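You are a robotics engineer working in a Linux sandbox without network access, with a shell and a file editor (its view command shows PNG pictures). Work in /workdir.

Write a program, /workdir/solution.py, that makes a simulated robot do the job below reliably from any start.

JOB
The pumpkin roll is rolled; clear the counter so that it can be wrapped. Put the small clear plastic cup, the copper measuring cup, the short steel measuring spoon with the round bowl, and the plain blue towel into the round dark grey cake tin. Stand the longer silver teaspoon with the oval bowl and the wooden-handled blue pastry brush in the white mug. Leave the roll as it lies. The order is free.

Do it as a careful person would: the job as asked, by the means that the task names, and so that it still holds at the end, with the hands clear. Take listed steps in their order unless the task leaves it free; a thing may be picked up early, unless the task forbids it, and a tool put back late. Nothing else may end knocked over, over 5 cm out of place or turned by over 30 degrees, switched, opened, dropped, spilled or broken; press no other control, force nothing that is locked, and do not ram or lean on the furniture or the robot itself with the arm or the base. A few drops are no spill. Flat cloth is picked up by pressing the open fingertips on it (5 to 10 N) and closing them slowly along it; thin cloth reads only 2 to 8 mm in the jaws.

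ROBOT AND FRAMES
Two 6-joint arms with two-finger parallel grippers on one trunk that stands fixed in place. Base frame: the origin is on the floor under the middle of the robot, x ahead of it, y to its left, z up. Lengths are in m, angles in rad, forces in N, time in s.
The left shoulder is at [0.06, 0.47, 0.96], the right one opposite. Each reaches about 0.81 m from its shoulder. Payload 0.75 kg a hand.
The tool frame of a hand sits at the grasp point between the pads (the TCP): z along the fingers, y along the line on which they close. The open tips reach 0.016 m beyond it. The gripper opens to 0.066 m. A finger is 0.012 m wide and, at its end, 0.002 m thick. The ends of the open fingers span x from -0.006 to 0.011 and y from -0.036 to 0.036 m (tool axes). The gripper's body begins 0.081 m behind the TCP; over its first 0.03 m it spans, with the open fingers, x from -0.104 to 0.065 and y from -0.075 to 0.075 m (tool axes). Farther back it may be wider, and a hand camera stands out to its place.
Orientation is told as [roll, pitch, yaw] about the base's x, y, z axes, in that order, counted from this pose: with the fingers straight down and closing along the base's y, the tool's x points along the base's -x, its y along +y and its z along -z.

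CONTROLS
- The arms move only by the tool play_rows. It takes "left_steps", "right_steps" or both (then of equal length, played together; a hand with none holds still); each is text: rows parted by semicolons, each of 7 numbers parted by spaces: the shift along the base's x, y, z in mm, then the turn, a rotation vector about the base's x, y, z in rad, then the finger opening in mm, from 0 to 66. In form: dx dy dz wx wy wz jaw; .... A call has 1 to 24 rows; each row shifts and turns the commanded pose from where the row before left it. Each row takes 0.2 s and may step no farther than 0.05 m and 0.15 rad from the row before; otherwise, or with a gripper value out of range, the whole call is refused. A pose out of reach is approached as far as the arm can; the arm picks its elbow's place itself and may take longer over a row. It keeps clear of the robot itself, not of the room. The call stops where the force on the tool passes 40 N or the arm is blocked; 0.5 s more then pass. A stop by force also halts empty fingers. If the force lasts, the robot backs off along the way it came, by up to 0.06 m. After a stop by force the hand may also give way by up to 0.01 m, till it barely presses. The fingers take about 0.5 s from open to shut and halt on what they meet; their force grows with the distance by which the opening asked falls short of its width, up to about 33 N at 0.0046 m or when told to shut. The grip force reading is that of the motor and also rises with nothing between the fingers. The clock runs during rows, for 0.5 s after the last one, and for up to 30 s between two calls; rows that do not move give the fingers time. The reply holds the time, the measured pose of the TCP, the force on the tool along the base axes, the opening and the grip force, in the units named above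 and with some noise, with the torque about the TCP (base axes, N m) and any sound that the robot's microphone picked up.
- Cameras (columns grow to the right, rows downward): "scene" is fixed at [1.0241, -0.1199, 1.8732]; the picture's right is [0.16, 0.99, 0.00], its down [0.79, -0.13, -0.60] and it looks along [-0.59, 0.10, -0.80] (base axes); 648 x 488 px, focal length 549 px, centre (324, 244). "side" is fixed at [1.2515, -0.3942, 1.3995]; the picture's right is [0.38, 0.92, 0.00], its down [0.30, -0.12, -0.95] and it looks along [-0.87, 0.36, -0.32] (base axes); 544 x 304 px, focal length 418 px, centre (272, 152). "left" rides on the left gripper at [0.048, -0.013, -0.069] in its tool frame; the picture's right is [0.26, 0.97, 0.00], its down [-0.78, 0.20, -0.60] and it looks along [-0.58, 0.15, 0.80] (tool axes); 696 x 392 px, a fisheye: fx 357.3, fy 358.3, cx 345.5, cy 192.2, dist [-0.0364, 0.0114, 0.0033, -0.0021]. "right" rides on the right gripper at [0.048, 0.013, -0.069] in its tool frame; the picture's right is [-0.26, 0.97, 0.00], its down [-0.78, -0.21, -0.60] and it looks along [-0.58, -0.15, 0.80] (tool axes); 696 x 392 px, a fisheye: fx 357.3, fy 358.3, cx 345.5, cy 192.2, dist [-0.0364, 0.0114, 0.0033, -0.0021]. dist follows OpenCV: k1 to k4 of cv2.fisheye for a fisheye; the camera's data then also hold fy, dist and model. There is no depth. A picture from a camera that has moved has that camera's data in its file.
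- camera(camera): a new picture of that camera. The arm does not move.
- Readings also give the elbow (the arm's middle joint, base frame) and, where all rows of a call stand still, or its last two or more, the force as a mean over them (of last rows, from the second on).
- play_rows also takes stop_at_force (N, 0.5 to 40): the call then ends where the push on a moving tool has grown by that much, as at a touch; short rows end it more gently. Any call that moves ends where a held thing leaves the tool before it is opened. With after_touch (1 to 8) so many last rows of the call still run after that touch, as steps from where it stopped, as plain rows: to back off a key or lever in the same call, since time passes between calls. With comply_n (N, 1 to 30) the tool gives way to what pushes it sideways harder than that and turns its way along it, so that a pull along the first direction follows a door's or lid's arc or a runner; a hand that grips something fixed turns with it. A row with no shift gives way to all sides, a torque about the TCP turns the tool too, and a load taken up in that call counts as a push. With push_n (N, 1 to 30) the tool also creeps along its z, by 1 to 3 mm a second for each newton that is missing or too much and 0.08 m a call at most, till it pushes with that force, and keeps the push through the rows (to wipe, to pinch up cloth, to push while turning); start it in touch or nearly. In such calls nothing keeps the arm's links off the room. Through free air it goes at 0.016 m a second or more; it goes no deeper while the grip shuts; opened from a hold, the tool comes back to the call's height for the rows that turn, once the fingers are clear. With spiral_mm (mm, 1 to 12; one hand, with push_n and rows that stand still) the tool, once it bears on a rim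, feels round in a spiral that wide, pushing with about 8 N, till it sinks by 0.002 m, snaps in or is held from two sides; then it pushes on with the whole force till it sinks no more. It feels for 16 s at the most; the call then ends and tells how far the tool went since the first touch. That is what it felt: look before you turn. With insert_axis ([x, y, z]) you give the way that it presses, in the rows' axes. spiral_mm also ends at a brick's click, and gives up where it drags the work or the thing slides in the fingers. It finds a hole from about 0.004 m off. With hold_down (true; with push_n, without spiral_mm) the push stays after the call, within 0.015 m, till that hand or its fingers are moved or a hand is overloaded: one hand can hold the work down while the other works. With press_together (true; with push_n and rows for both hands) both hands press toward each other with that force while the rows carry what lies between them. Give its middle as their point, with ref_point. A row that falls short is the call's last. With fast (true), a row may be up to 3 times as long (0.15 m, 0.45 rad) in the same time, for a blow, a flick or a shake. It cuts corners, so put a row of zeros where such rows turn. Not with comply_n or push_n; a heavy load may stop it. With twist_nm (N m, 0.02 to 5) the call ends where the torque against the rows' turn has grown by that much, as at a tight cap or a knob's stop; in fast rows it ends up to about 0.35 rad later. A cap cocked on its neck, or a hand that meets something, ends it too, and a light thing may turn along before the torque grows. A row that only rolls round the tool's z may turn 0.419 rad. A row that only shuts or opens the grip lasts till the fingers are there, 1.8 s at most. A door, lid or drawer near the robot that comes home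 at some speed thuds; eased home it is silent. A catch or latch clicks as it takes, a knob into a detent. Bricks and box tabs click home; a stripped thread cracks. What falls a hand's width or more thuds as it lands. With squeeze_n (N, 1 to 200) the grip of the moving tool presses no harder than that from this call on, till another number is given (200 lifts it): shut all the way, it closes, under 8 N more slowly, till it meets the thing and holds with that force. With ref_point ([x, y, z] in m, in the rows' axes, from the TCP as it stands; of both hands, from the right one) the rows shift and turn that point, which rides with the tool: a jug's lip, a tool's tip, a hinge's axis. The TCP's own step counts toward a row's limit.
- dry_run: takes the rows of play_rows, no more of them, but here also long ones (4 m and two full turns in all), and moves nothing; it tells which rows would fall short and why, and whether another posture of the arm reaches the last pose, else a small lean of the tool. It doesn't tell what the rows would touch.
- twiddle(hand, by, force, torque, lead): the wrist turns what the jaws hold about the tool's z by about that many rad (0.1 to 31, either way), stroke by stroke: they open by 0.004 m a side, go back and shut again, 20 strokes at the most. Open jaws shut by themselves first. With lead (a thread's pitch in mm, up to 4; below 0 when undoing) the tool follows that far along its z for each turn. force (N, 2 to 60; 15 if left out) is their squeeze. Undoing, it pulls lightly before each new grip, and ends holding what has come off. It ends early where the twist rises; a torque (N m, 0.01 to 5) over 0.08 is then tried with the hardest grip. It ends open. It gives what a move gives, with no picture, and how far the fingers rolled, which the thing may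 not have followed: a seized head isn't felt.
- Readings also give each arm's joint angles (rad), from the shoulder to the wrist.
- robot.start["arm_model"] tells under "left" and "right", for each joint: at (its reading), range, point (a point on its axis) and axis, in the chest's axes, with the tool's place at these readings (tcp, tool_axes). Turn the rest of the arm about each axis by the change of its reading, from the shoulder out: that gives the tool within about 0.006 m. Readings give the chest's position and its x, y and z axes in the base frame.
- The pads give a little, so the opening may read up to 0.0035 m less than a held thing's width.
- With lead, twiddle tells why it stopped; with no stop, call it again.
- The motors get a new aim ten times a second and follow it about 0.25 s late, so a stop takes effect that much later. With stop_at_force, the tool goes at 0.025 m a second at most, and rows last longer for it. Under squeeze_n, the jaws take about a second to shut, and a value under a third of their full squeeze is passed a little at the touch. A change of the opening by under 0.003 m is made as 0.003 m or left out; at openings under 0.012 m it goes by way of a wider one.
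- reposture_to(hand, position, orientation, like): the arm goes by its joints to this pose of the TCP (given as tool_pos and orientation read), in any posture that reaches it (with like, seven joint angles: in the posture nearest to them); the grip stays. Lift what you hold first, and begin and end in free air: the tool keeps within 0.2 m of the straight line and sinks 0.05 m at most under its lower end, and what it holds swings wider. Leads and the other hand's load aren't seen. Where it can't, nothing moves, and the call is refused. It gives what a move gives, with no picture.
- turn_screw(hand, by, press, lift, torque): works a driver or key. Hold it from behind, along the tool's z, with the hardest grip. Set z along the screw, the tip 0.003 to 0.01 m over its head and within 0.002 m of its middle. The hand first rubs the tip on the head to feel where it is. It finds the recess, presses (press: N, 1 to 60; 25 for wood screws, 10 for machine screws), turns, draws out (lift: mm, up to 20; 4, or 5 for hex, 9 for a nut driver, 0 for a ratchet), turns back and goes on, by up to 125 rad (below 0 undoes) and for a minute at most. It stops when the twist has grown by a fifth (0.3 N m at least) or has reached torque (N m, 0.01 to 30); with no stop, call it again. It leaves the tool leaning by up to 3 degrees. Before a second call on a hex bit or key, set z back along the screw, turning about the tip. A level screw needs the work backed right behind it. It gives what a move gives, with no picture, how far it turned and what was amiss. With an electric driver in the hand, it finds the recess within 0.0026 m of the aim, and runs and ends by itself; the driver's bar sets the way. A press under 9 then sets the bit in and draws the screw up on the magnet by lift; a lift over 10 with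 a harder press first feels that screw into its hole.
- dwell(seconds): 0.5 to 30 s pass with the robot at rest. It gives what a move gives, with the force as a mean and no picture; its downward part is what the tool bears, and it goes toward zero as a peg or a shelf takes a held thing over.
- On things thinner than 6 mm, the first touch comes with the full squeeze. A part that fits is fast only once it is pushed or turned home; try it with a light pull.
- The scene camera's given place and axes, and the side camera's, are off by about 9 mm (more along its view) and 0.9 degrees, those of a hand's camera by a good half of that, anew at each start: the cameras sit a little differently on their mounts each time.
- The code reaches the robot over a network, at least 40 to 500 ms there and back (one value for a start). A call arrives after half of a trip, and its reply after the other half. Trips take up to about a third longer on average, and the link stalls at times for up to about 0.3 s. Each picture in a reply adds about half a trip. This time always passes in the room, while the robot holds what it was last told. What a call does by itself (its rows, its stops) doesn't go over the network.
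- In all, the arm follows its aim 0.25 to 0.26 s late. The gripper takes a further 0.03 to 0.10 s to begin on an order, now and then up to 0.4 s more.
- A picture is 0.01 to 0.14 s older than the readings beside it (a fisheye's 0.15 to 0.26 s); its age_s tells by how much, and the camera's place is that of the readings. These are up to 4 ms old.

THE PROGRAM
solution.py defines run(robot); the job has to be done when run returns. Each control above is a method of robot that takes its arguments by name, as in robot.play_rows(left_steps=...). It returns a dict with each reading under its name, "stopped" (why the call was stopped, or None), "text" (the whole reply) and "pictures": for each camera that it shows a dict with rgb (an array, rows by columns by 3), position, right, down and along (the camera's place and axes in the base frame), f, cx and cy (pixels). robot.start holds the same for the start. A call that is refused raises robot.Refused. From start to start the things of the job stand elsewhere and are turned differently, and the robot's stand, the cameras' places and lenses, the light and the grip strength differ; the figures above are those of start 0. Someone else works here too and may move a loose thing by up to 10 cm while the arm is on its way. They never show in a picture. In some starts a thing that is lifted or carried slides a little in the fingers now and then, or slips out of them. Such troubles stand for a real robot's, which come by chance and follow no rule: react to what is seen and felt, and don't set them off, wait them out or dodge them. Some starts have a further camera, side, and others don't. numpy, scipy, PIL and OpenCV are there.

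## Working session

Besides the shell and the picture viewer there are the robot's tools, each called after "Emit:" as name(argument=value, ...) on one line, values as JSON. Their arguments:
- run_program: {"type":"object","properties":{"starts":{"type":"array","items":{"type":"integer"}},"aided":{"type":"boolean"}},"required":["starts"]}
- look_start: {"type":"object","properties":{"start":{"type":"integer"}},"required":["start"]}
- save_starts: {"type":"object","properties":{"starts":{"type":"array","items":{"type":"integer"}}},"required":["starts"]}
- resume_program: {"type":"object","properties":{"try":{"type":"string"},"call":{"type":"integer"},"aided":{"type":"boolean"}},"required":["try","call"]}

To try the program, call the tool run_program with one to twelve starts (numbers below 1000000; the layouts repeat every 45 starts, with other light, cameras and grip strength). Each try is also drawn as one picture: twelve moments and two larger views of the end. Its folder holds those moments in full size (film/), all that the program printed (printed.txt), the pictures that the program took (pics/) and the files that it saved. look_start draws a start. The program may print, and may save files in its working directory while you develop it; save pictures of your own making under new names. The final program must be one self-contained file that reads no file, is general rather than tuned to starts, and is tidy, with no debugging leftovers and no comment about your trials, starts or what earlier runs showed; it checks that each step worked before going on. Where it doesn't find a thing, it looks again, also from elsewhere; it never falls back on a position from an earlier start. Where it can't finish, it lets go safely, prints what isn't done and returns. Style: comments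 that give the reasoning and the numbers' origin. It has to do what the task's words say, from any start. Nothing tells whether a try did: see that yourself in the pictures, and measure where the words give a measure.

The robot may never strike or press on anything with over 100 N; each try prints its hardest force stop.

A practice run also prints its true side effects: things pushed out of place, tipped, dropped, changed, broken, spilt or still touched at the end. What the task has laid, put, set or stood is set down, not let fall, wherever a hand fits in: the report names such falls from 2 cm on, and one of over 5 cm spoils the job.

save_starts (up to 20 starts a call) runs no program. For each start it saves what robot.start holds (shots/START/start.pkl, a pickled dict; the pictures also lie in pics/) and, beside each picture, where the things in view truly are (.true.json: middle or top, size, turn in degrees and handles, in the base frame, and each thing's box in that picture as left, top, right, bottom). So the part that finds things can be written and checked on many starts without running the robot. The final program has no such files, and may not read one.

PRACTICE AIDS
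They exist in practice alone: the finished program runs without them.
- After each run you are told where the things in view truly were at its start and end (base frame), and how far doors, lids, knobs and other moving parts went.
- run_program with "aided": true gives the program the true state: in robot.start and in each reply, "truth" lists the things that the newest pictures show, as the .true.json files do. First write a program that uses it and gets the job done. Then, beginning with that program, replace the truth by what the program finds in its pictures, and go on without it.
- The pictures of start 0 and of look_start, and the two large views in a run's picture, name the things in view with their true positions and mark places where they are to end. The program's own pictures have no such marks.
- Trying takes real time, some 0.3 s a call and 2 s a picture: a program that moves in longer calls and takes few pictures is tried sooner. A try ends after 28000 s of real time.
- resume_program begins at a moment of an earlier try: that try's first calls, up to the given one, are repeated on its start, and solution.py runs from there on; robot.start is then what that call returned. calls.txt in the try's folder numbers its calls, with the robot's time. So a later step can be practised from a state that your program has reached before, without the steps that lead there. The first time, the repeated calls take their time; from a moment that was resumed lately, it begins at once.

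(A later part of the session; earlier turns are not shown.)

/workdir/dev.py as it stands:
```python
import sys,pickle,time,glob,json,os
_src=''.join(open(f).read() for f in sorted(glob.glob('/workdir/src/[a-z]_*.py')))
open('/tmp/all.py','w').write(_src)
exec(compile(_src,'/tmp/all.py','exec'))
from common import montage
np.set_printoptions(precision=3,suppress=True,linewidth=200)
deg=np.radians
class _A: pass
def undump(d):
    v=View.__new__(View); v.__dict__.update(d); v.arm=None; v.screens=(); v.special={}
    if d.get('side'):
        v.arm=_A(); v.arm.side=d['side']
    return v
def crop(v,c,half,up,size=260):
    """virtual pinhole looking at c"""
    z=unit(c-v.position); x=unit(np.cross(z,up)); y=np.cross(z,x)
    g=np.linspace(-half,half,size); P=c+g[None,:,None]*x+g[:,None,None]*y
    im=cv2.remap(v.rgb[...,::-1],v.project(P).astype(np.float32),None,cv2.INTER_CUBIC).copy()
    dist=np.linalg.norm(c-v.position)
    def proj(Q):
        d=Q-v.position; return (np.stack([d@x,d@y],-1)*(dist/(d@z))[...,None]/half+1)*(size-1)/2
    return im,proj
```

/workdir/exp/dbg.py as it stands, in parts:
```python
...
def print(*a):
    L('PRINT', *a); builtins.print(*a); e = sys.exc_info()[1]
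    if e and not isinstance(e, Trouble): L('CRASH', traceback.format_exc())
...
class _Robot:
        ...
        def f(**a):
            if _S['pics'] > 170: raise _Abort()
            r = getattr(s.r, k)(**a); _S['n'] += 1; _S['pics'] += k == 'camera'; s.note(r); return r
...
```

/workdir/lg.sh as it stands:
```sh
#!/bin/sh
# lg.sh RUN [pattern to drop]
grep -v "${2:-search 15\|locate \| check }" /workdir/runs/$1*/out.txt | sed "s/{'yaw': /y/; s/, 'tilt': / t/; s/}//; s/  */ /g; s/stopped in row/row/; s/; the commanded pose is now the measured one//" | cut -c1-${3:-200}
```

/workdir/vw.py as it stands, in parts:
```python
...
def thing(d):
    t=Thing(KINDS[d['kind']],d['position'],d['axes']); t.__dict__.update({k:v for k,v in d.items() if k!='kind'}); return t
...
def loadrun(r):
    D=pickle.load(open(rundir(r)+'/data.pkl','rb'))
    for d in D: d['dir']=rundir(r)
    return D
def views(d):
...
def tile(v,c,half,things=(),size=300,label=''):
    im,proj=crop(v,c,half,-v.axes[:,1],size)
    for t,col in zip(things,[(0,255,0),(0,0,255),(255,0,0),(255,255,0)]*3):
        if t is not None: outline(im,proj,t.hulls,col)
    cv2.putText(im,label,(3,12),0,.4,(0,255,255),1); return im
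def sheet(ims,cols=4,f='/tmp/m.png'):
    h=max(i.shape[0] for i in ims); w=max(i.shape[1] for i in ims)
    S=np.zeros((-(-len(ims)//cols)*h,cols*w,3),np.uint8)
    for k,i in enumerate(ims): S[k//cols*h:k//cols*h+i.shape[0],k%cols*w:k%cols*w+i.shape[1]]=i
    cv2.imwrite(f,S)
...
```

Emit:
run_program(starts=[100,156,105,106,107,108,109], aided=true)

```text
start 100: the program ran to its end; ended at 1270 s after 660 calls; force stops 0; side effects: none; picture: runs/037_start100/film.png
truly, at the start (base frame, m): small clear cup middle [0.645, 0.117, 0.936], turned 132.0 degrees; cake tin middle [0.555, 0.3, 0.947], turned 90.0 degrees; copper measuring cup middle [0.668, 0.079, 0.925], turned 78.0 degrees; steel measuring spoon middle [0.55, 0.134, 0.917], turned 90.0 degrees; plain tea towel middle [0.569, 0.51, 0.912], its own corners [[0.671, 0.429, 0.91], [0.672, 0.435, 0.912], [0.664, 0.433, 0.914], [0.662, 0.431, 0.916]], 26% lying open; teaspoon middle [0.456, 0.112, 0.917], turned -81.0 degrees; mug middle [0.646, -0.129, 0.957], turned -153.0 degrees; pastry brush middle [0.48, 0.01, 0.916], turned 180.0 degrees; dial middle [0.61, -0.31, 0.958], turned to 0.0 degrees (shut 0.0, open 355.0); kitchen timer middle [0.61, -0.31, 0.927], turned 100.0 degrees; stand mixer speed dial middle [0.675, -0.667, 1.198], turned to 0.0 degrees (shut 0.0, open 120.0)
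truly, at the end (base frame, m): small clear cup middle [0.62, 0.273, 0.938], turned 167.0 degrees; cake tin middle [0.555, 0.3, 0.947], turned 90.0 degrees; copper measuring cup middle [0.533, 0.251, 0.929], turned 3.0 degrees; steel measuring spoon middle [0.56, 0.339, 0.921], turned -135.0 degrees; plain tea towel middle [0.569, 0.51, 0.912], its own corners [[0.671, 0.429, 0.91], [0.672, 0.435, 0.912], [0.664, 0.433, 0.914], [0.662, 0.431, 0.916]], 26% lying open; teaspoon middle [0.682, -0.11, 0.98], turned -161.0 degrees; mug middle [0.646, -0.129, 0.957], turned -153.0 degrees; pastry brush middle [0.515, 0.043, 0.916], turned 84.0 degrees; dial middle [0.61, -0.31, 0.958], turned to 0.0 degrees (shut 0.0, open 355.0); kitchen timer middle [0.61, -0.31, 0.927], turned 100.0 degrees; pill vial cap middle [0.8, -0.25, 0.984], turned 90.0 degrees; red pill vial middle [0.8, -0.25, 0.949], turned 90.0 degrees; left sink cover middle [0.67, 0.307, 0.903], turned 90.0 degrees; water bottle middle [0.9, -0.25, 1.009], turned 90.0 degrees; pumpkin roll middle [0.58, 0.681, 0.945]; kitchen scale tare button middle [0.776, -0.405, 0.929], slid to -0.0 (shut 0.0, open 0.002)
truly, parts that move: dial turns from 0 (shut) to 355 (open) degrees: 0 at the start, 0 to 0 on the way, 0 at the end; stand mixer speed dial turns from 0 (shut) to 120 (open) degrees: 0 at the start, 0 to 0 on the way, 0 at the end; kitchen scale tare button slides from 0 (shut) to 2 (open) mm: -0 at the start, -0 to -0 on the way, -0 at the end
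the fingers missed the teaspoon
the fingers missed the teaspoon
the fingers missed the teaspoon
the teaspoon slides in the fingers
something is in the way of the pastry brush
something is in the way of the pastry brush
something is in the way of the pastry brush
something is in the way of the pastry brush
something is in the way of the pastry brush
something is in the way of the pastry brush
something is in the way of the pastry brush
something is in the way of the pastry brush
something is in the way of the pastry brush
something is in the way of the pastry brush
something is in the way of the pastry brush
something is in the way of the pastry brush
too many pictures

start 156: the program ran to its end; ended at 1150 s after 483 calls; force stops 0; side effects: none; picture: runs/037_start156/film.png
truly, at the start (base frame, m): small clear cup middle [0.695, 0.017, 0.936], turned 132.0 degrees; cake tin middle [0.605, 0.2, 0.947], turned 90.0 degrees; copper measuring cup middle [0.718, -0.021, 0.925], turned 78.0 degrees; steel measuring spoon middle [0.6, 0.034, 0.917], turned 90.0 degrees; plain tea towel middle [0.619, 0.41, 0.912], its own corners [[0.721, 0.329, 0.91], [0.722, 0.335, 0.912], [0.714, 0.333, 0.914], [0.712, 0.331, 0.916]], 26% lying open; teaspoon middle [0.458, 0.035, 0.917], turned 90.0 degrees; mug middle [0.721, -0.184, 0.957], turned 121.0 degrees; pastry brush middle [0.53, -0.09, 0.916], turned 180.0 degrees; pumpkin roll middle [0.63, 0.581, 0.945]; dial middle [0.66, -0.41, 0.958], turned to 0.0 degrees (shut 0.0, open 355.0); kitchen timer middle [0.66, -0.41, 0.927], turned 100.0 degrees; steel handled bowl middle [0.578, 0.75, 0.984], turned -110.0 degrees
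truly, at the end (base frame, m): small clear cup middle [0.555, 0.22, 0.931], turned 53.0 degrees; cake tin middle [0.605, 0.2, 0.947], turned 90.0 degrees; copper measuring cup middle [0.65, 0.181, 0.933], turned 16.0 degrees; steel measuring spoon middle [0.634, 0.199, 0.917], turned 114.0 degrees; plain tea towel middle [0.625, 0.185, 0.942], its own corners [[0.643, 0.113, 0.915], [0.651, 0.117, 0.916], [0.653, 0.123, 0.918], [0.656, 0.12, 0.919]], 12% lying open; teaspoon middle [0.727, -0.193, 0.978], turned -122.0 degrees; mug middle [0.721, -0.184, 0.957], turned 121.0 degrees; pastry brush middle [0.748, -0.171, 1.012], turned -131.0 degrees; dial middle [0.66, -0.41, 0.958], turned to 0.0 degrees (shut 0.0, open 355.0); pumpkin roll middle [0.63, 0.581, 0.945]; kitchen timer middle [0.66, -0.41, 0.927], turned 100.0 degrees
truly, parts that move: dial turns from 0 (shut) to 355 (open) degrees: 0 at the start, 0 to 0 on the way, 0 at the end; kitchen scale tare button slides from 0 (shut) to 2 (open) mm: -0 at the start, -0 to -0 on the way, -0 at the end; stand mixer speed dial turns from 0 (shut) to 120 (open) degrees: 0 at the start, 0 to 0 on the way, 0 at the end; tap lever turns from 0 (shut) to 55 (open) degrees: 0 at the start, 0 to 0 on the way, 0 at the end
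the clear cup is hard to get at, and has to wait
the copper cup is hard to get at, and has to wait
something is in the way of the pastry brush
something is in the way of the pastry brush
The counter is cleared.

start 105: the program ran to its end; ended at 754 s after 380 calls; force stops 0; side effects: none; picture: runs/037_start105/film.png
truly, at the start (base frame, m): small clear cup middle [0.545, -0.032, 0.936], turned 132.0 degrees; cake tin middle [0.455, 0.15, 0.947], turned 90.0 degrees; copper measuring cup middle [0.568, -0.071, 0.925], turned 78.0 degrees; steel measuring spoon middle [0.45, -0.016, 0.917], turned 90.0 degrees; plain tea towel middle [0.469, 0.36, 0.912], its own corners [[0.571, 0.279, 0.91], [0.572, 0.285, 0.912], [0.564, 0.284, 0.914], [0.562, 0.281, 0.916]], 26% lying open; teaspoon middle [0.35, -0.07, 0.917], turned -180.0 degrees; mug middle [0.566, -0.212, 0.957], turned -152.0 degrees; pastry brush middle [0.38, -0.14, 0.916], turned -180.0 degrees; pumpkin roll middle [0.48, 0.532, 0.945]; steel handled bowl middle [0.428, 0.701, 0.984], turned -110.0 degrees; right sink cover middle [0.569, 0.453, 0.903], turned 90.0 degrees; dial middle [0.51, -0.46, 0.958], turned to 0.0 degrees (shut 0.0, open 355.0); kitchen timer middle [0.51, -0.46, 0.927], turned 100.0 degrees
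truly, at the end (base frame, m): small clear cup middle [0.487, 0.141, 0.935], turned 54.0 degrees; cake tin middle [0.455, 0.15, 0.947], turned 90.0 degrees; copper measuring cup middle [0.425, 0.105, 0.929], turned -8.0 degrees; steel measuring spoon middle [0.469, 0.18, 0.921], turned -150.0 degrees; plain tea towel middle [0.48, 0.161, 0.943], its own corners [[0.544, 0.117, 0.914], [0.545, 0.122, 0.917], [0.545, 0.12, 0.925], [0.543, 0.116, 0.928]], 11% lying open; teaspoon middle [0.589, -0.177, 0.984], turned -112.0 degrees; mug middle [0.567, -0.212, 0.957], turned -153.0 degrees; pastry brush middle [0.568, -0.235, 1.018], turned 69.0 degrees; pumpkin roll middle [0.48, 0.532, 0.945]; dial middle [0.51, -0.46, 0.958], turned to 0.0 degrees (shut 0.0, open 355.0); kitchen timer middle [0.51, -0.46, 0.927], turned 100.0 degrees; steel handled bowl middle [0.428, 0.701, 0.984], turned -110.0 degrees; right sink cover middle [0.569, 0.453, 0.903], turned 90.0 degrees; kitchen scale middle [0.59, -0.61, 0.919], turned 90.0 degrees; pill vial cap middle [0.7, -0.4, 0.984], turned 90.0 degrees
truly, parts that move: dial turns from 0 (shut) to 355 (open) degrees: 0 at the start, 0 to 0 on the way, 0 at the end; kitchen scale tare button slides from 0 (shut) to 2 (open) mm: -0 at the start, -0 to -0 on the way, -0 at the end; tap lever turns from 0 (shut) to 55 (open) degrees: 0 at the start, 0 to 0 on the way, 0 at the end
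the left arm stopped: stopped in row 7 (left hand): the held thing left the tool; the commanded pose is now the measured one
no longer in its place: teaspoon
the fingers did not get to the teaspoon
something is in the way of the pastry brush
The counter is cleared.

start 106: the program ran to its end; ended at 658 s after 347 calls; force stops 0; side effects: none; picture: runs/037_start106/film.png
truly, at the start (base frame, m): small clear cup middle [0.595, 0.067, 0.936], turned 132.0 degrees; cake tin middle [0.505, 0.25, 0.947], turned 90.0 degrees; copper measuring cup middle [0.618, 0.029, 0.925], turned 78.0 degrees; steel measuring spoon middle [0.5, 0.084, 0.917], turned 90.0 degrees; plain tea towel middle [0.519, 0.46, 0.912], its own corners [[0.621, 0.379, 0.91], [0.622, 0.385, 0.912], [0.614, 0.383, 0.914], [0.612, 0.381, 0.916]], 26% lying open; teaspoon middle [0.4, 0.03, 0.917], turned -180.0 degrees; mug middle [0.548, -0.151, 0.957], turned -94.0 degrees; pastry brush middle [0.43, -0.04, 0.916], turned 180.0 degrees; dial middle [0.56, -0.36, 0.958], turned to 0.0 degrees (shut 0.0, open 355.0); kitchen timer middle [0.56, -0.36, 0.927], turned 100.0 degrees; stand mixer speed dial middle [0.625, -0.717, 1.198], turned to 0.0 degrees (shut 0.0, open 120.0); kitchen scale middle [0.64, -0.51, 0.919], turned 90.0 degrees
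truly, at the end (base frame, m): small clear cup middle [0.567, 0.227, 0.939], turned 175.0 degrees; cake tin middle [0.505, 0.25, 0.947], turned 90.0 degrees; copper measuring cup middle [0.48, 0.203, 0.929], turned -5.0 degrees; steel measuring spoon middle [0.503, 0.284, 0.917], turned -129.0 degrees; plain tea towel middle [0.517, 0.24, 0.944], its own corners [[0.598, 0.245, 0.928], [0.6, 0.249, 0.936], [0.599, 0.246, 0.944], [0.6, 0.243, 0.947]], 11% lying open; teaspoon middle [0.568, -0.114, 0.984], turned -132.0 degrees; mug middle [0.548, -0.151, 0.957], turned -94.0 degrees; pastry brush middle [0.53, -0.162, 1.017], turned 58.0 degrees; dial middle [0.56, -0.36, 0.958], turned to 0.0 degrees (shut 0.0, open 355.0); kitchen timer middle [0.56, -0.36, 0.927], turned 100.0 degrees; pumpkin roll middle [0.53, 0.631, 0.945]; kitchen scale middle [0.64, -0.51, 0.919], turned 90.0 degrees; right sink cover middle [0.62, 0.553, 0.903], turned 90.0 degrees; left sink cover middle [0.62, 0.257, 0.903], turned 90.0 degrees
truly, parts that move: dial turns from 0 (shut) to 355 (open) degrees: 0 at the start, 0 to 0 on the way, 0 at the end; stand mixer speed dial turns from 0 (shut) to 120 (open) degrees: 0 at the start, 0 to 0 on the way, 0 at the end; kitchen scale tare button slides from 0 (shut) to 2 (open) mm: -0 at the start, -0 to -0 on the way, -0 at the end; tap lever turns from 0 (shut) to 55 (open) degrees: 0 at the start, 0 to 0 on the way, 0 at the end
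the left arm stopped: stopped in row 14 (left hand): the held thing left the tool; the commanded pose is now the measured one
The counter is cleared.

start 107: the program ran to its end; ended at 1373 s after 553 calls; force stops 0; side effects: teaspoon was dropped, not set down; picture: runs/037_start107/film.png
truly, at the start (base frame, m): small clear cup middle [0.545, 0.067, 0.936], turned 132.0 degrees; cake tin middle [0.455, 0.25, 0.947], turned 90.0 degrees; copper measuring cup middle [0.568, 0.029, 0.925], turned 78.0 degrees; steel measuring spoon middle [0.45, 0.084, 0.917], turned 90.0 degrees; plain tea towel middle [0.469, 0.46, 0.912], its own corners [[0.571, 0.379, 0.91], [0.572, 0.385, 0.912], [0.564, 0.383, 0.914], [0.562, 0.381, 0.916]], 26% lying open; teaspoon middle [0.352, 0.056, 0.917], turned -54.0 degrees; mug middle [0.567, -0.179, 0.957], turned -141.0 degrees; pastry brush middle [0.397, -0.053, 0.916], turned 175.0 degrees; dial middle [0.51, -0.36, 0.958], turned to 0.0 degrees (shut 0.0, open 355.0); kitchen timer middle [0.51, -0.36, 0.927], turned 100.0 degrees; stand mixer speed dial middle [0.575, -0.717, 1.198], turned to 0.0 degrees (shut 0.0, open 120.0); kitchen scale middle [0.59, -0.51, 0.919], turned 90.0 degrees; kitchen scale tare button middle [0.676, -0.455, 0.929], slid to -0.0 (shut 0.0, open 0.002); left sink cover middle [0.57, 0.257, 0.903], turned 90.0 degrees
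truly, at the end (base frame, m): small clear cup middle [0.441, 0.184, 0.931], turned 36.0 degrees; cake tin middle [0.455, 0.25, 0.947], turned 90.0 degrees; copper measuring cup middle [0.501, 0.264, 0.929], turned 148.0 degrees; steel measuring spoon middle [0.437, 0.272, 0.921], turned -94.0 degrees; plain tea towel middle [0.469, 0.46, 0.912], its own corners [[0.571, 0.379, 0.91], [0.572, 0.385, 0.912], [0.564, 0.383, 0.914], [0.562, 0.381, 0.916]], 26% lying open; teaspoon middle [0.163, 0.067, 0.051], turned -71.0 degrees; mug middle [0.567, -0.179, 0.957], turned -141.0 degrees; pastry brush middle [0.587, -0.135, 1.014], turned -100.0 degrees; pill vial cap middle [0.7, -0.3, 0.984], turned 90.0 degrees; red pill vial middle [0.7, -0.3, 0.949], turned 90.0 degrees; water bottle middle [0.8, -0.3, 1.009], turned 90.0 degrees; water bottle cap middle [0.8, -0.3, 1.105], turned 90.0 degrees; kitchen scale tare button middle [0.676, -0.455, 0.929], slid to -0.0 (shut 0.0, open 0.002); dial middle [0.51, -0.36, 0.958], turned to 0.0 degrees (shut 0.0, open 355.0); kitchen timer middle [0.51, -0.36, 0.927], turned 100.0 degrees; kitchen scale middle [0.59, -0.51, 0.919], turned 90.0 degrees
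truly, parts that move: dial turns from 0 (shut) to 355 (open) degrees: 0 at the start, 0 to 0 on the way, 0 at the end; stand mixer speed dial turns from 0 (shut) to 120 (open) degrees: 0 at the start, 0 to 0 on the way, 0 at the end; kitchen scale tare button slides from 0 (shut) to 2 (open) mm: -0 at the start, -0 to -0 on the way, -0 at the end; tap lever turns from 0 (shut) to 55 (open) degrees: 0 at the start, 0 to 0 on the way, 0 at the end
the teaspoon slides in the fingers
the fingers missed the teaspoon
the fingers missed the teaspoon
the fingers missed the teaspoon
the teaspoon slides in the fingers
the teaspoon was not found
the teaspoon was not found
the teaspoon was not found
the teaspoon was not found
too many pictures

start 108: the program ran to its end; ended at 703 s after 331 calls; force stops 0; side effects: none; picture: runs/037_start108/film.png
truly, at the start (base frame, m): small clear cup middle [0.545, 0.068, 0.936], turned 132.0 degrees; cake tin middle [0.455, 0.25, 0.947], turned 90.0 degrees; copper measuring cup middle [0.568, 0.029, 0.925], turned 78.0 degrees; steel measuring spoon middle [0.45, 0.084, 0.917], turned 90.0 degrees; plain tea towel middle [0.469, 0.46, 0.912], its own corners [[0.571, 0.379, 0.91], [0.572, 0.385, 0.912], [0.564, 0.384, 0.914], [0.562, 0.381, 0.916]], 26% lying open; teaspoon middle [0.35, 0.03, 0.917], turned -180.0 degrees; mug middle [0.551, -0.243, 0.957], turned 71.0 degrees; pastry brush middle [0.38, -0.04, 0.916], turned -180.0 degrees; pumpkin roll middle [0.48, 0.632, 0.945]; right sink cover middle [0.569, 0.553, 0.903], turned 90.0 degrees; dial middle [0.51, -0.36, 0.958], turned to 0.0 degrees (shut 0.0, open 355.0); steel handled bowl middle [0.427, 0.801, 0.984], turned -110.0 degrees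; kitchen timer middle [0.51, -0.36, 0.927], turned 100.0 degrees; left sink cover middle [0.569, 0.257, 0.903], turned 90.0 degrees
truly, at the end (base frame, m): small clear cup middle [0.512, 0.197, 0.934], turned -177.0 degrees; cake tin middle [0.455, 0.25, 0.947], turned 90.0 degrees; copper measuring cup middle [0.473, 0.294, 0.929], turned -167.0 degrees; steel measuring spoon middle [0.441, 0.211, 0.919], turned -115.0 degrees; plain tea towel middle [0.463, 0.247, 0.935], its own corners [[0.39, 0.219, 0.915], [0.41, 0.211, 0.915], [0.416, 0.201, 0.918], [0.426, 0.167, 0.915]], 12% lying open; teaspoon middle [0.637, -0.337, 0.984], turned 159.0 degrees; mug middle [0.619, -0.312, 0.957], turned 65.0 degrees; pastry brush middle [0.634, -0.348, 1.008], turned 141.0 degrees; dial middle [0.51, -0.36, 0.958], turned to 0.0 degrees (shut 0.0, open 355.0); kitchen timer middle [0.51, -0.36, 0.927], turned 100.0 degrees; pumpkin roll middle [0.48, 0.632, 0.945]; right sink cover middle [0.569, 0.553, 0.903], turned 90.0 degrees; kitchen scale middle [0.59, -0.51, 0.919], turned 90.0 degrees; left sink cover middle [0.569, 0.257, 0.903], turned 90.0 degrees; stand mixer speed dial middle [0.575, -0.717, 1.198], turned to 0.0 degrees (shut 0.0, open 120.0)
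truly, parts that move: dial turns from 0 (shut) to 355 (open) degrees: 0 at the start, 0 to 0 on the way, 0 at the end; stand mixer speed dial turns from 0 (shut) to 120 (open) degrees: 0 at the start, 0 to 0 on the way, 0 at the end; kitchen scale tare button slides from 0 (shut) to 2 (open) mm: -0 at the start, -0 to -0 on the way, -0 at the end
the copper cup slides in the fingers
the copper cup slides in the fingers
The counter is cleared.

start 109: the program ran to its end; ended at 591 s after 294 calls; force stops 0; side effects: none; picture: runs/037_start109/film.png
truly, at the start (base frame, m): small clear cup middle [0.545, -0.032, 0.936], turned 132.0 degrees; cake tin middle [0.455, 0.15, 0.947], turned 90.0 degrees; copper measuring cup middle [0.568, -0.071, 0.925], turned 78.0 degrees; steel measuring spoon middle [0.45, -0.016, 0.917], turned 90.0 degrees; plain tea towel middle [0.469, 0.36, 0.912], its own corners [[0.571, 0.279, 0.91], [0.572, 0.285, 0.912], [0.564, 0.284, 0.914], [0.562, 0.281, 0.916]], 26% lying open; teaspoon middle [0.34, -0.039, 0.917], turned -134.0 degrees; mug middle [0.539, -0.265, 0.957], turned -65.0 degrees; pastry brush middle [0.513, -0.149, 0.916], turned 179.0 degrees; pumpkin roll middle [0.48, 0.532, 0.945]; steel handled bowl middle [0.428, 0.701, 0.984], turned -110.0 degrees; right sink cover middle [0.569, 0.453, 0.903], turned 90.0 degrees; dial middle [0.51, -0.46, 0.958], turned to 0.0 degrees (shut 0.0, open 355.0); kitchen timer middle [0.51, -0.46, 0.927], turned 100.0 degrees
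truly, at the end (base frame, m): small clear cup middle [0.502, 0.101, 0.934], turned 154.0 degrees; cake tin middle [0.454, 0.152, 0.947], turned 90.0 degrees; copper measuring cup middle [0.47, 0.201, 0.929], turned -168.0 degrees; steel measuring spoon middle [0.423, 0.126, 0.921], turned 0.0 degrees; plain tea towel middle [0.465, 0.159, 0.939], its own corners [[0.547, 0.144, 0.916], [0.542, 0.145, 0.915], [0.541, 0.161, 0.915], [0.535, 0.194, 0.914]], 13% lying open; teaspoon middle [0.537, -0.261, 0.976], turned 158.0 degrees; mug middle [0.539, -0.265, 0.957], turned -65.0 degrees; pastry brush middle [0.541, -0.217, 1.019], turned -107.0 degrees; dial middle [0.51, -0.46, 0.958], turned to 0.0 degrees (shut 0.0, open 355.0); pumpkin roll middle [0.48, 0.532, 0.945]; kitchen timer middle [0.51, -0.46, 0.927], turned 100.0 degrees; steel handled bowl middle [0.428, 0.701, 0.984], turned -110.0 degrees; right sink cover middle [0.569, 0.453, 0.903], turned 90.0 degrees; kitchen scale middle [0.59, -0.61, 0.919], turned 90.0 degrees; pill vial cap middle [0.7, -0.4, 0.984], turned 90.0 degrees
truly, parts that move: dial turns from 0 (shut) to 355 (open) degrees: 0 at the start, 0 to 0 on the way, 0 at the end; kitchen scale tare button slides from 0 (shut) to 2 (open) mm: -0 at the start, -0 to -0 on the way, -0 at the end; tap lever turns from 0 (shut) to 55 (open) degrees: 0 at the start, 0 to 0 on the way, 0 at the end
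The counter is cleared.
```

```bash
cd /workdir; ./lg.sh 037_start107 ' check \|locate \|let go' 200 | sed -n '/stow teaspoon/,/not found/p' | head -70
```

```text
[145 342s] === stow teaspoon
[152 355s] search 3 teaspoon [386.5 18.5 914.5] yaw 127 rest 0 sc 0.53 seen 2.18 ['0.24', '0.04'] TRUE@152 [352. 56. 917.] y-54.0 t0 1s
[152 355s] direct inf None 2s
[154 364s] relay 2.5 ('left', 'tilt 7 roll 0 cost 0.2 open 27', 'teaspoon [358.8 128.5 914.5] yaw -95 rest 0') 5s
[161 383s] reach miss [ 0.4 -0.3 1.5] turn [ 0.1 0.1 -0.1] F [ 3.7 -6. 12.6]
[162 384s] shut opening 3.6 grip 32.9
[166 392s] PRINT the teaspoon slides in the fingers
[167 393s] === stow teaspoon
[174 404s] search 3 teaspoon [369.5 12.5 914.5] yaw 117 rest 0 sc 0.57 seen 2.17 ['0.29', '0.21'] TRUE@174 [342. 54. 917.] y-65.0 t13 1s
[174 404s] direct 14.0 ('right', 'tilt 21 roll 10 cost 5.3 open 27', 'x 0.100', 'drop', 'tilt 91 roll 0 cost 8.7 open 31') 2s
[176 413s] relay 2.2 ('left', 'tilt 7 roll 0 cost 0.2 open 27', 'teaspoon [351.9 129.4 914.5] yaw -90 rest 0') 6s
[183 433s] reach miss [-1. -0.6 1.8] turn [-0.2 0.1 0. ] F [1.2 0.2 9.4]
[184 434s] shut opening 0.0 grip 30.1
[186 439s] PRINT the fingers missed the teaspoon
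[187 441s] === stow teaspoon
[194 452s] search 3 teaspoon [351. 8.5 914.5] yaw 101 rest 0 sc 0.54 seen 2.03 ['0.27', '0.11'] TRUE@194 [335. 53. 917.] y-80.0 t13 1s
[194 452s] direct 11.5 ('right', 'tilt 20 roll 10 cost 5.6 open 27', 'x 0.100', 'drop', 'tilt 92 roll -1 cost 5.9 open 31') 3s
[196 462s] relay 2.2 ('left', 'tilt 4 roll 0 cost 0.2 open 27', 'teaspoon [369.6 119.4 914.5] yaw -96 rest 0') 6s
[203 481s] reach miss [-1. -0.2 1. ] turn [-0.1 0.2 -0.2] F [ 3.1 -3.5 10.3]
[204 483s] shut opening 0.0 grip 32.2
[206 487s] PRINT the fingers missed the teaspoon
[207 488s] === stow teaspoon
[214 501s] search 3 teaspoon [331. 6.5 914.5] yaw 84 rest 0 sc 0.48 seen 2.08 ['0.27', '0.10'] TRUE@214 [329. 54. 917.] y-99.0 t13 1s
[214 501s] direct 15.0 ('right', 'tilt 20 roll -8 cost 4.3 open 27', 'x 0.090', 'drop', 'tilt 92 roll 3 cost 10.7 open 31') 2s
[216 510s] relay 2.6 ('left', 'tilt 0 roll 0 cost 0.3 open 27', 'teaspoon [366.4 122.2 914.5] yaw -83 rest 0') 7s
[223 532s] reach miss [ 0.3 -0.7 0.6] turn [-0.3 -0.1 0.1] F [ 10.6 -13.4 13.4]
[224 534s] shut opening 0.0 grip 32.8
[226 538s] PRINT the fingers missed the teaspoon
[227 540s] === stow teaspoon
[234 553s] search 3 teaspoon [311. 13. 914.5] yaw 66 rest 0 sc 0.51 seen 2.08 ['0.28', '0.09'] TRUE@234 [323. 56. 917.] y-115.0 t13 1s
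[234 553s] direct inf None 2s
[236 563s] relay 2.5 ('left', 'tilt 0 roll 0 cost 0.2 open 27', 'teaspoon [360.9 131.3 914.5] yaw -88 rest 0') 12s
[243 590s] reach miss [ 0.6 -0.3 0.9] turn [-0.1 -0.2 -0. ] F [ 9.3 -13.5 13.2]
[244 592s] shut opening 3.9 grip 33.2
[248 599s] SOUND thud
[248 599s] PRINT the teaspoon slides in the fingers
[249 600s] === stow teaspoon
[256 612s] search 3 teaspoon [355.5 33.5 914.5] yaw 305 rest 0 sc 0.11 seen 0.74 ['0.10', '0.09'] TRUE@256 [163. 67. 51.] y-71.0 t155 1s
[258 619s] search 1 teaspoon [394. 552.5 915.5] yaw 353 rest 1 sc 0.32 seen 0.30 ['0.27', '0.20'] TRUE@258 [163. 67. 51.] y-71.0 t155 1s
[265 633s] search 3 teaspoon [319.5 129. 914.5] yaw 98 rest 0 sc 0.13 seen 0.37 ['0.10', '0.08'] TRUE@265 [163. 67. 51.] y-71.0 t155 2s
[273 653s] search 3 teaspoon [489. 548.5 915.5] yaw 184 rest 1 sc 0.14 seen 1.92 ['0.14', '0.13'] TRUE@273 [163. 67. 51.] y-71.0 t155 2s
[281 672s] search 3 teaspoon [ 505.5 -455. 915.5] yaw 264 rest 1 sc 0.19 seen 1.68 ['0.14', '0.08'] TRUE@281 [163. 67. 51.] y-71.0 t155 1s
[306 739s] search 7 teaspoon [778.5 189.5 915.5] yaw 107 rest 1 sc 0.30 seen 1.32 ['0.24', '0.24'] TRUE@306 [163. 67. 51.] y-71.0 t155 2s
[314 756s] search 3 teaspoon [777.5 189.5 915.5] yaw 106 rest 1 sc 0.30 seen 1.59 ['0.29', '0.21'] TRUE@314 [163. 67. 51.] y-71.0 t155 1s
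[324 789s] search 3 teaspoon [ 841. -228.5 915.5] yaw 53 rest 1 sc 0.17 seen 0.73 ['0.16', '0.16'] TRUE@324 [163. 67. 51.] y-71.0 t155 2s
[324 789s] PRINT the teaspoon was not found
[324 789s] === stow teaspoon
[326 798s] search 1 teaspoon [396. 552.5 915.5] yaw 353 rest 1 sc 0.32 seen 0.30 ['0.27', '0.20'] TRUE@326 [163. 67. 51.] y-71.0 t155 1s
[334 815s] search 3 teaspoon [356. 485. 915.5] yaw 237 rest 1 sc 0.13 seen 0.19 ['0.12', '0.12'] TRUE@334 [163. 67. 51.] y-71.0 t155 2s
[342 835s] search 3 teaspoon [ 504.5 -455.5 915.5] yaw 265 rest 1 sc 0.20 seen 1.68 ['0.15', '0.05'] TRUE@342 [163. 67. 51.] y-71.0 t155 1s
[367 902s] search 7 teaspoon [778. 189. 915.5] yaw 107 rest 1 sc 0.30 seen 1.32 ['0.24', '0.24'] TRUE@367 [163. 67. 51.] y-71.0 t155 2s
[375 920s] search 3 teaspoon [777.5 188. 915.5] yaw 106 rest 1 sc 0.30 seen 1.58 ['0.28', '0.22'] TRUE@375 [163. 67. 51.] y-71.0 t155 1s
[384 945s] search 3 teaspoon [ 802. -283. 915.5] yaw 21 rest 1 sc 0.27 seen 0.74 ['0.19', '0.16'] TRUE@384 [163. 67. 51.] y-71.0 t155 1s
[384 945s] PRINT the teaspoon was not found
[433 1063s] === stow teaspoon
[435 1072s] search 1 teaspoon [394. 552.5 915.5] yaw 353 rest 1 sc 0.32 seen 0.30 ['0.27', '0.20'] TRUE@435 [163. 67. 51.] y-71.0 t155 1s
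[443 1090s] search 3 teaspoon [354.5 479.5 915.5] yaw 234 rest 1 sc 0.15 seen 0.24 ['0.14', '0.12'] TRUE@443 [163. 67. 51.] y-71.0 t155 2s
[451 1110s] search 3 teaspoon [ 505. -455.5 915.5] yaw 265 rest 1 sc 0.19 seen 1.67 ['0.15', '0.05'] TRUE@451 [163. 67. 51.] y-71.0 t155 1s
[475 1174s] search 7 teaspoon [780.5 190.5 915.5] yaw 108 rest 1 sc 0.30 seen 1.32 ['0.24', '0.19'] TRUE@475 [163. 67. 51.] y-71.0 t155 2s
[483 1191s] search 3 teaspoon [777.5 189. 915.5] yaw 106 rest 1 sc 0.30 seen 1.59 ['0.27', '0.26'] TRUE@483 [163. 67. 51.] y-71.0 t155 1s
[483 1191s] PRINT the teaspoon was not found
[493 1218s] === stow teaspoon
[495 1226s] search 1 teaspoon [386.5 527.5 914.5] yaw 10 rest 0 sc 0.30 seen 0.30 ['0.27', '0.20'] TRUE@495 [163. 67. 51.] y-71.0 t155 1s
[503 1245s] search 3 teaspoon [370. 558. 914.5] yaw 272 rest 0 sc 0.13 seen 1.55 ['0.10', '0.09'] TRUE@503 [163. 67. 51.] y-71.0 t155 1s
[511 1263s] search 3 teaspoon [ 505.5 -454.5 915.5] yaw 264 rest 1 sc 0.19 seen 1.68 ['0.15', '0.05'] TRUE@511 [163. 67. 51.] y-71.0 t155 1s
[535 1324s] search 7 teaspoon [779.5 189. 915.5] yaw 108 rest 1 sc 0.30 seen 1.32 ['0.23', '0.23'] TRUE@535 [163. 67. 51.] y-71.0 t155 1s
[543 1341s] search 3 teaspoon [779. 189. 915.5] yaw 107 rest 1 sc 0.30 seen 1.58 ['0.29', '0.22'] TRUE@543 [163. 67. 51.] y-71.0 t155 1s
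[553 1371s] search 3 teaspoon [ 804.5 -312.5 915.5] yaw 335 rest 1 sc 0.22 seen 0.39 ['0.16', '0.16'] TRUE@553 [163. 67. 51.] y-71.0 t155 1s
[553 1371s] PRINT the teaspoon was not found
```

```bash
cd /workdir && ./lg.sh 037_start100 ' check \|locate \|let go' 200 | sed -n '/stow teaspoon/,$p' | head -100
```

```text
[147 278s] === stow teaspoon
[154 287s] search 3 teaspoon [460.5 63.5 914.5] yaw 98 rest 0 sc 0.64 seen 2.13 ['0.30', '0.07'] TRUE@154 [456. 112. 917.] y-81.0 t0 1s
[154 287s] direct inf None 0s
[156 294s] relay 3.6 ('left', 'tilt 9 roll 0 cost 0.3 open 27', 'teaspoon [452.9 184. 914.5] yaw -101 rest 0') 3s
[163 307s] reach miss [ 0.5 -1.1 0.6] turn [-0.4 0.2 -0.1] F [ 3.1 -3.6 9.6]
[164 308s] shut opening 0.0 grip 23.0
[166 312s] PRINT the fingers missed the teaspoon
[167 312s] === stow teaspoon
[174 322s] search 3 teaspoon [444. 64.5 914.5] yaw 83 rest 0 sc 0.59 seen 2.09 ['0.31', '0.11'] TRUE@174 [452. 112. 917.] y-98.0 t13 1s
[174 322s] direct inf None 0s
[177 330s] relay 4.1 ('left', 'tilt 5 roll 0 cost 0.4 open 27', 'teaspoon [467.9 161.8 914.5] yaw -112 rest 0') 3s
[184 343s] reach miss [ 0.2 -0.7 0.7] turn [-0. 0. -0.] F [ 4.5 -1.4 10.2]
[185 344s] shut opening 0.0 grip 22.7
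[187 348s] PRINT the fingers missed the teaspoon
[188 350s] === stow teaspoon
[195 360s] search 3 teaspoon [423. 70. 914.5] yaw 62 rest 0 sc 0.60 seen 2.13 ['0.30', '0.21'] TRUE@195 [447. 114. 917.] y-119.0 t13 1s
[195 360s] direct inf None 0s
[198 368s] relay 3.5 ('left', 'tilt 3 roll 0 cost 0.4 open 27', 'teaspoon [452.8 179. 914.5] yaw -104 rest 0') 4s
[205 382s] reach miss [-0.7 -0.2 0.5] turn [ 0.2 0. -0.1] F [-0.5 1.1 6.6]
[206 384s] shut opening 0.0 grip 22.5
[208 387s] PRINT the fingers missed the teaspoon
[209 388s] === stow teaspoon
[216 399s] search 3 teaspoon [407. 83. 914.5] yaw 44 rest 0 sc 0.53 seen 2.13 ['0.28'] TRUE@216 [443. 117. 917.] y-136.0 t13 0s
[216 399s] direct inf None 0s
[218 403s] relay 3.4 ('left', 'tilt 1 roll 0 cost 0.3 open 27', 'teaspoon [449. 183.1 914.5] yaw -100 rest 0') 3s
[225 418s] reach miss [-0.3 -0.9 1. ] turn [0.1 0.1 0.1] F [11.6 -9.4 13.8]
[226 419s] shut opening 4.5 grip 24.2
[230 425s] PRINT the teaspoon slides in the fingers
[231 426s] === stow teaspoon
[238 434s] search 3 teaspoon [397.5 108.5 914.5] yaw 16 rest 0 sc 0.60 seen 2.06 ['0.31', '0.19'] TRUE@238 [446. 123. 917.] y-164.0 t13 1s
[238 434s] direct inf None 0s
[240 441s] relay 3.7 ('left', 'tilt 4 roll 0 cost 0.3 open 27', 'teaspoon [462.1 174.3 914.5] yaw -104 rest 0') 4s
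[247 457s] reach miss [-1.3 -0.4 0.1] turn [ 0.1 -0. 0.1] F [ 3. -4.5 9.5]
[248 458s] shut opening 4.4 grip 24.2
[251 462s] lifted opening 4.4
[256 475s] reach miss [-0.7 0.4 0.9] turn [ 0.1 -0. -0.2] F [ 2.6 -2.3 5.2]
[258 478s] === stow teaspoon
[266 492s] search 3 teaspoon [466.6 171.8 914.5] yaw 253 rest 0 sc 0.57 seen 2.01 ['0.29', '0.14'] TRUE@266 [455. 127. 917.] y74.0 t18 1s
[266 492s] direct 2.7 ('right', 'tilt 35 roll 0 cost 1.2 open 27', 'x 0.100', 'drop', 'tilt 61 roll -2 cost 1.4 open 31') 1s
[275 512s] reach miss [-0.1 -1.2 0.6] turn [-0.1 0.1 0. ] F [-14.2 -20.5 1.6]
[276 513s] shut opening 7.8 grip 23.9
[279 518s] lifted opening 7.8
[279 518s] drop tilt 61 roll -1 cost 1.2 open 31 [ 625.5 -130. 1047.7] lean 7 end 1
[285 532s] drop tilt 61 roll -1 cost 1.1 open 31 [ 625.9 -130.6 1047.9] lean 6 end 1
[289 536s] in hand teaspoon [ 644.5 -127.4 1039.2] sc 0.41 seen 1.03 shift [ 1.1 0. -1.2] turn [-0. 0.9 -0. ] TRUE@289 [ 641. -123. 1088.] y-10.0 t97 0s
[293 543s] reach miss [ 0.3 0.7 -5.4] turn [-0.4 0.7 0.1] F [3.8 4.3 6.2]
[299 550s] standing teaspoon [ 642.5 -122.7 939.2] sc 0.23 seen 0.68 [ 631.8 -126. 980.3] TRUE@299 [ 634. -128. 985.] y-1.0 t105 1s
[299 550s] === stow pastry brush
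[307 563s] search 3 pastry brush [402. 8. 915.5] yaw 0 rest 0 sc 0.51 seen 2.09 [] TRUE@307 [480. 10. 916.] y180.0 t0 1s
[307 563s] direct inf None 1s
[310 572s] relay 5.9 ('left', 'tilt 42 roll 0 cost 1.0 open 38', 'pastry brush [513.1 116.4 915.5] yaw -92 rest 0') 13s
[317 597s] reach miss [-1.5 0. 1.2] turn [ 0.3 0.2 -0.1] F [-12.7 17.9 1.4]
[318 598s] shut opening 16.9 grip 24.1
[321 602s] lifted opening 16.9
[326 613s] reach miss [-0. 1. 0.6] turn [ 0.3 -0.3 -0.2] F [2. 0.3 5.3]
[328 616s] === stow pastry brush
[335 628s] search 3 pastry brush [514.6 115.9 915.5] yaw 265 rest 0 sc 0.42 seen 2.07 [] TRUE@335 [513. 43. 916.] y87.0 t0 0s
[335 628s] direct 3.8 ('right', 'tilt 32 roll 0 cost 1.0 open 38', 'x 0.150', 'drop', 'tilt 66 roll 2 cost 2.8 open 41') 1s
[344 648s] reach miss [ 0.5 -1.1 1. ] turn [0.2 0.1 0.2] F [-7.1 -7.7 3.9]
[345 649s] shut opening 16.4 grip 24.1
[348 654s] lifted opening 16.4
[348 654s] drop tilt 66 roll 3 cost 2.6 open 41 [ 631.8 -142.6 1099.3] lean 10 end 1
[355 668s] drop tilt 67 roll 3 cost 2.5 open 41 [ 631.2 -141.1 1099.1] lean 10 end 1
[359 673s] in hand pastry brush [ 661.6 -123.5 1049.5] sc 0.46 seen 1.15 shift [ 0. 0. -0.] turn [ 0. 0. -0.] TRUE@359 [ 654. -127. 1124.] y37.0 t100 0s
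[361 677s] reach miss [-2.1 -2.7 57.4] turn [ 0.8 -0.7 -0.2] F [16.6 13.9 9.3]
[362 679s] PRINT something is in the way of the pastry brush
[365 691s] drop tilt 68 roll 1 cost 7.2 open 41 [ 618.1 -133.2 1098.3] lean 11 end 1
[371 705s] drop tilt 66 roll 5 cost 6.8 open 41 [ 623.5 -145.9 1099.2] lean 10 end 1
[375 710s] in hand pastry brush [ 647.3 -122.1 1048.6] sc 0.49 seen 1.10 shift [ 2.4 0. -3.8] turn [0. 0.9 0. ] TRUE@375 [ 643. -128. 1124.] y51.0 t97 0s
[378 716s] reach miss [-2.7 -3.8 37.8] turn [ 1.1 -2. 0.3] F [13. 11.7 10.3]
[379 718s] PRINT something is in the way of the pastry brush
[382 730s] drop tilt 66 roll -3 cost 7.9 open 41 [ 631. -145.5 1099.8] lean 9 end 1
[389 746s] drop tilt 66 roll -3 cost 7.9 open 41 [ 631. -145.5 1099.8] lean 9 end 1
[393 751s] in hand pastry brush [ 658.4 -132.3 1053.1] sc 0.46 seen 1.12 shift [ 0.4 -0. -4.8] turn [ 0. 0.9 -0. ] TRUE@393 [ 651. -132. 1126.] y20.0 t97 1s
[396 757s] reach miss [-4. -2.3 37.4] turn [ 1.3 -1.7 -0.2] F [8.4 2.5 6.3]
[397 760s] put back pastry brush F [-25.3 -11.7 -14.1]
[405 779s] reach miss [0.2 0.7 1.3] turn [ 0.3 -0.5 0.1] F [ 1.1 -0.3 4.9]
[407 782s] PRINT something is in the way of the pastry brush
[409 785s] === stow pastry brush
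[416 793s] search 3 pastry brush [515.1 116.4 915.5] yaw 265 rest 0 sc 0.48 seen 2.06 [] TRUE@416 [512. 45. 916.] y86.0 t0 0s
[416 793s] direct 4.0 ('right', 'tilt 34 roll 0 cost 0.9 open 38', 'x 0.150', 'drop', 'tilt 65 roll 6 cost 3.1 open 41') 2s
[423 805s] reach miss [-0.7 0.1 2. ] turn [0.1 0. 0.2] F [3.5 2.1 6.4]
[424 806s] shut opening 16.4 grip 24.3
[427 811s] lifted opening 16.4
[427 811s] drop tilt 65 roll 2 cost 2.7 open 41 [ 628.4 -138.9 1097.8] lean 10 end 1
[433 825s] drop tilt 65 roll 2 cost 2.7 open 41 [ 628.4 -138.9 1097.8] lean 10 end 1
[437 829s] in hand pastry brush [ 660.1 -122.4 1052.1] sc 0.48 seen 1.16 shift [-0.5 -0. -1.2] turn [-0. -0.9 0. ] TRUE@437 [ 651. -124. 1124.] y35.0 t100 0s
[440 835s] reach miss [-1.2 0.6 41. ] turn [ 1.4 -2.8 0.3] F [ 2.5 4.4 15.1]
[441 838s] PRINT something is in the way of the pastry brush
[444 850s] drop tilt 64 roll 4 cost 4.7 open 41 [ 625. -142.2 1098.2] lean 10 end 1
[450 864s] drop tilt 64 roll 4 cost 4.7 open 41 [ 625. -142.2 1098.2] lean 10 end 1
[454 868s] in hand pastry brush [ 648.6 -123.1 1054.6] sc 0.48 seen 1.16 shift [ 7.4 0. -5.4] turn [0. 2.6 0. ] TRUE@454 [ 644. -127. 1131.] y51.0 t97 1s
[454 868s] drop tilt 66 roll 3 cost 4.5 open 41 [ 626.7 -139. 1101.4] lean 9 end 1
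[458 873s] in hand pastry brush [ 654.7 -122.2 1053.4] sc 0.49 seen 1.14 shift [ 0. -0. -0.] turn [ 0. 0. -0.] TRUE@458 [ 648. -125. 1130.] y40.0 t99 0s
[461 879s] reach miss [-2.9 -0.6 32. ] turn [ 0.4 -1.5 0.3] F [14.6 13.9 9.1]
[462 881s] PRINT something is in the way of the pastry brush
[465 893s] drop tilt 68 roll 0 cost 7.4 open 41 [ 618.4 -130.7 1100.7] lean 10 end 1
[471 907s] drop tilt 67 roll 0 cost 6.7 open 41 [ 621.4 -129.9 1101.5] lean 9 end 1
[475 912s] in hand pastry brush [ 652.6 -121.1 1051.8] sc 0.49 seen 1.14 shift [ 0. 0. -0.] turn [ 0. 0. -0.] TRUE@475 [ 644. -120. 1129.] y19.0 t99 1s
[478 918s] reach miss [-2.9 -2.3 29.3] turn [ 0.8 -1. 0.1] F [14.3 13.5 7.8]
```

```bash
cd /workdir && cat > t_snag.py <<'EOF'
from vw import *
D=loadrun(sys.argv[1]); ims=[]
for d in D:
    if d['tag'] in('held','standing') and int(sys.argv[2])<=d['n']<=int(sys.argv[3]):
        T={k:thing(t) for k,t in d['things'].items()}; v=views(d)[0]; f=thing(d['fit'])
        ts=T.get('teaspoon',f); m=T['mug']
        print(d['n'],d['tag'],'mug',m.middle,'tea foot',(ts.foot-m.middle)[:2]*1000,'dir',ts.axes[:,0],'y',ts.axes[:,1],'| fit foot',(f.foot-m.middle)[:2]*1000,f.axes[:,0],f.axes[:,1], d['truth']['teaspoon']['centre'])
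        ims.append(tile(v,m.middle+(0,0,.04),.075,[ts] if os.environ.get('O') else [],label='%s %d'%(d['tag'],d['n'])))
sheet(ims)
EOF
python t_snag.py 037_start100 280 640
```

```text
289 held mug [ 0.659 -0.123  0.958] tea foot [-11.978  -4.451] dir [-0.09   0.008  0.996] y [-0.258  0.966 -0.031] | fit foot [-11.978  -4.451] [-0.09   0.008  0.996] [-0.258  0.966 -0.031] [0.641, -0.123, 1.088]
299 standing mug [ 0.659 -0.123  0.958] tea foot [10.969 -6.86 ] dir [-0.997  0.077  0.   ] y [-0.077 -0.997  0.   ] | fit foot [-10.691   1.916] [-0.232 -0.072  0.97 ] [-0.008  0.997  0.072] [0.634, -0.128, 0.985]
359 held mug [ 0.659 -0.123  0.958] tea foot [-10.691   1.916] dir [-0.232 -0.072  0.97 ] y [-0.008  0.997  0.072] | fit foot [6.807 2.442] [-0.139 -0.104  0.985] [-0.225  0.972  0.071] [0.68, -0.131, 0.98]
375 held mug [ 0.659 -0.123  0.958] tea foot [-10.691   1.916] dir [-0.232 -0.072  0.97 ] y [-0.008  0.997  0.072] | fit foot [-8.172  4.342] [-0.113 -0.125  0.986] [-0.171  0.98   0.105] [0.681, -0.13, 0.981]
393 held mug [ 0.659 -0.123  0.958] tea foot [-10.691   1.916] dir [-0.232 -0.072  0.97 ] y [-0.008  0.997  0.072] | fit foot [ 3.638 -7.667] [-0.145 -0.048  0.988] [-0.71  0.7  -0.07] [0.68, -0.132, 0.981]
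437 held mug [ 0.659 -0.123  0.958] tea foot [-10.691   1.916] dir [-0.232 -0.072  0.97 ] y [-0.008  0.997  0.072] | fit foot [6.153 3.197] [-0.168 -0.093  0.981] [-0.267  0.963  0.046] [0.682, -0.123, 0.98]
454 held mug [ 0.659 -0.123  0.958] tea foot [-10.691   1.916] dir [-0.232 -0.072  0.97 ] y [-0.008  0.997  0.072] | fit foot [-7.311  3.096] [-0.098 -0.112  0.989] [-0.246  0.965  0.085] [0.683, -0.116, 0.979]
458 held mug [ 0.659 -0.123  0.958] tea foot [-10.691   1.916] dir [-0.232 -0.072  0.97 ] y [-0.008  0.997  0.072] | fit foot [-0.331  3.547] [-0.13  -0.099  0.987] [-0.225  0.972  0.068] [0.683, -0.116, 0.979]
475 held mug [ 0.659 -0.123  0.958] tea foot [-10.691   1.916] dir [-0.232 -0.072  0.97 ] y [-0.008  0.997  0.072] | fit foot [-1.8    3.179] [-0.152 -0.041  0.987] [-0.253  0.968  0.001] [0.683, -0.116, 0.979]
518 held mug [ 0.659 -0.123  0.958] tea foot [-10.691   1.916] dir [-0.232 -0.072  0.97 ] y [-0.008  0.997  0.072] | fit foot [5.454 3.433] [-0.123 -0.116  0.986] [-0.211  0.974  0.089] [0.683, -0.116, 0.98]
535 held mug [ 0.659 -0.123  0.958] tea foot [-10.691   1.916] dir [-0.232 -0.072  0.97 ] y [-0.008  0.997  0.072] | fit foot [1.73  0.363] [-0.169 -0.068  0.983] [-0.164  0.986  0.04 ] [0.683, -0.116, 0.979]
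554 held mug [ 0.659 -0.123  0.958] tea foot [-10.691   1.916] dir [-0.232 -0.072  0.97 ] y [-0.008  0.997  0.072] | fit foot [0.316 6.295] [-0.139 -0.054  0.989] [-0.741  0.668 -0.068] [0.683, -0.115, 0.979]
558 held mug [ 0.659 -0.123  0.958] tea foot [-10.691   1.916] dir [-0.232 -0.072  0.97 ] y [-0.008  0.997  0.072] | fit foot [ 5.835 10.371] [-0.163 -0.063  0.985] [-0.782  0.617 -0.09 ] [0.683, -0.115, 0.979]
602 held mug [ 0.659 -0.123  0.958] tea foot [-10.691   1.916] dir [-0.232 -0.072  0.97 ] y [-0.008  0.997  0.072] | fit foot [8.607 2.755] [-0.155 -0.121  0.981] [-0.269  0.96   0.076] [0.682, -0.11, 0.98]
619 held mug [ 0.659 -0.123  0.958] tea foot [-10.691   1.916] dir [-0.232 -0.072  0.97 ] y [-0.008  0.997  0.072] | fit foot [-4.429 -0.815] [-0.171 -0.053  0.984] [-0.172  0.985  0.024] [0.682, -0.11, 0.98]
637 held mug [ 0.659 -0.123  0.958] tea foot [-10.691   1.916] dir [-0.232 -0.072  0.97 ] y [-0.008  0.997  0.072] | fit foot [-4.968 -1.108] [-0.143 -0.056  0.988] [-0.222  0.975  0.024] [0.682, -0.11, 0.98]
```

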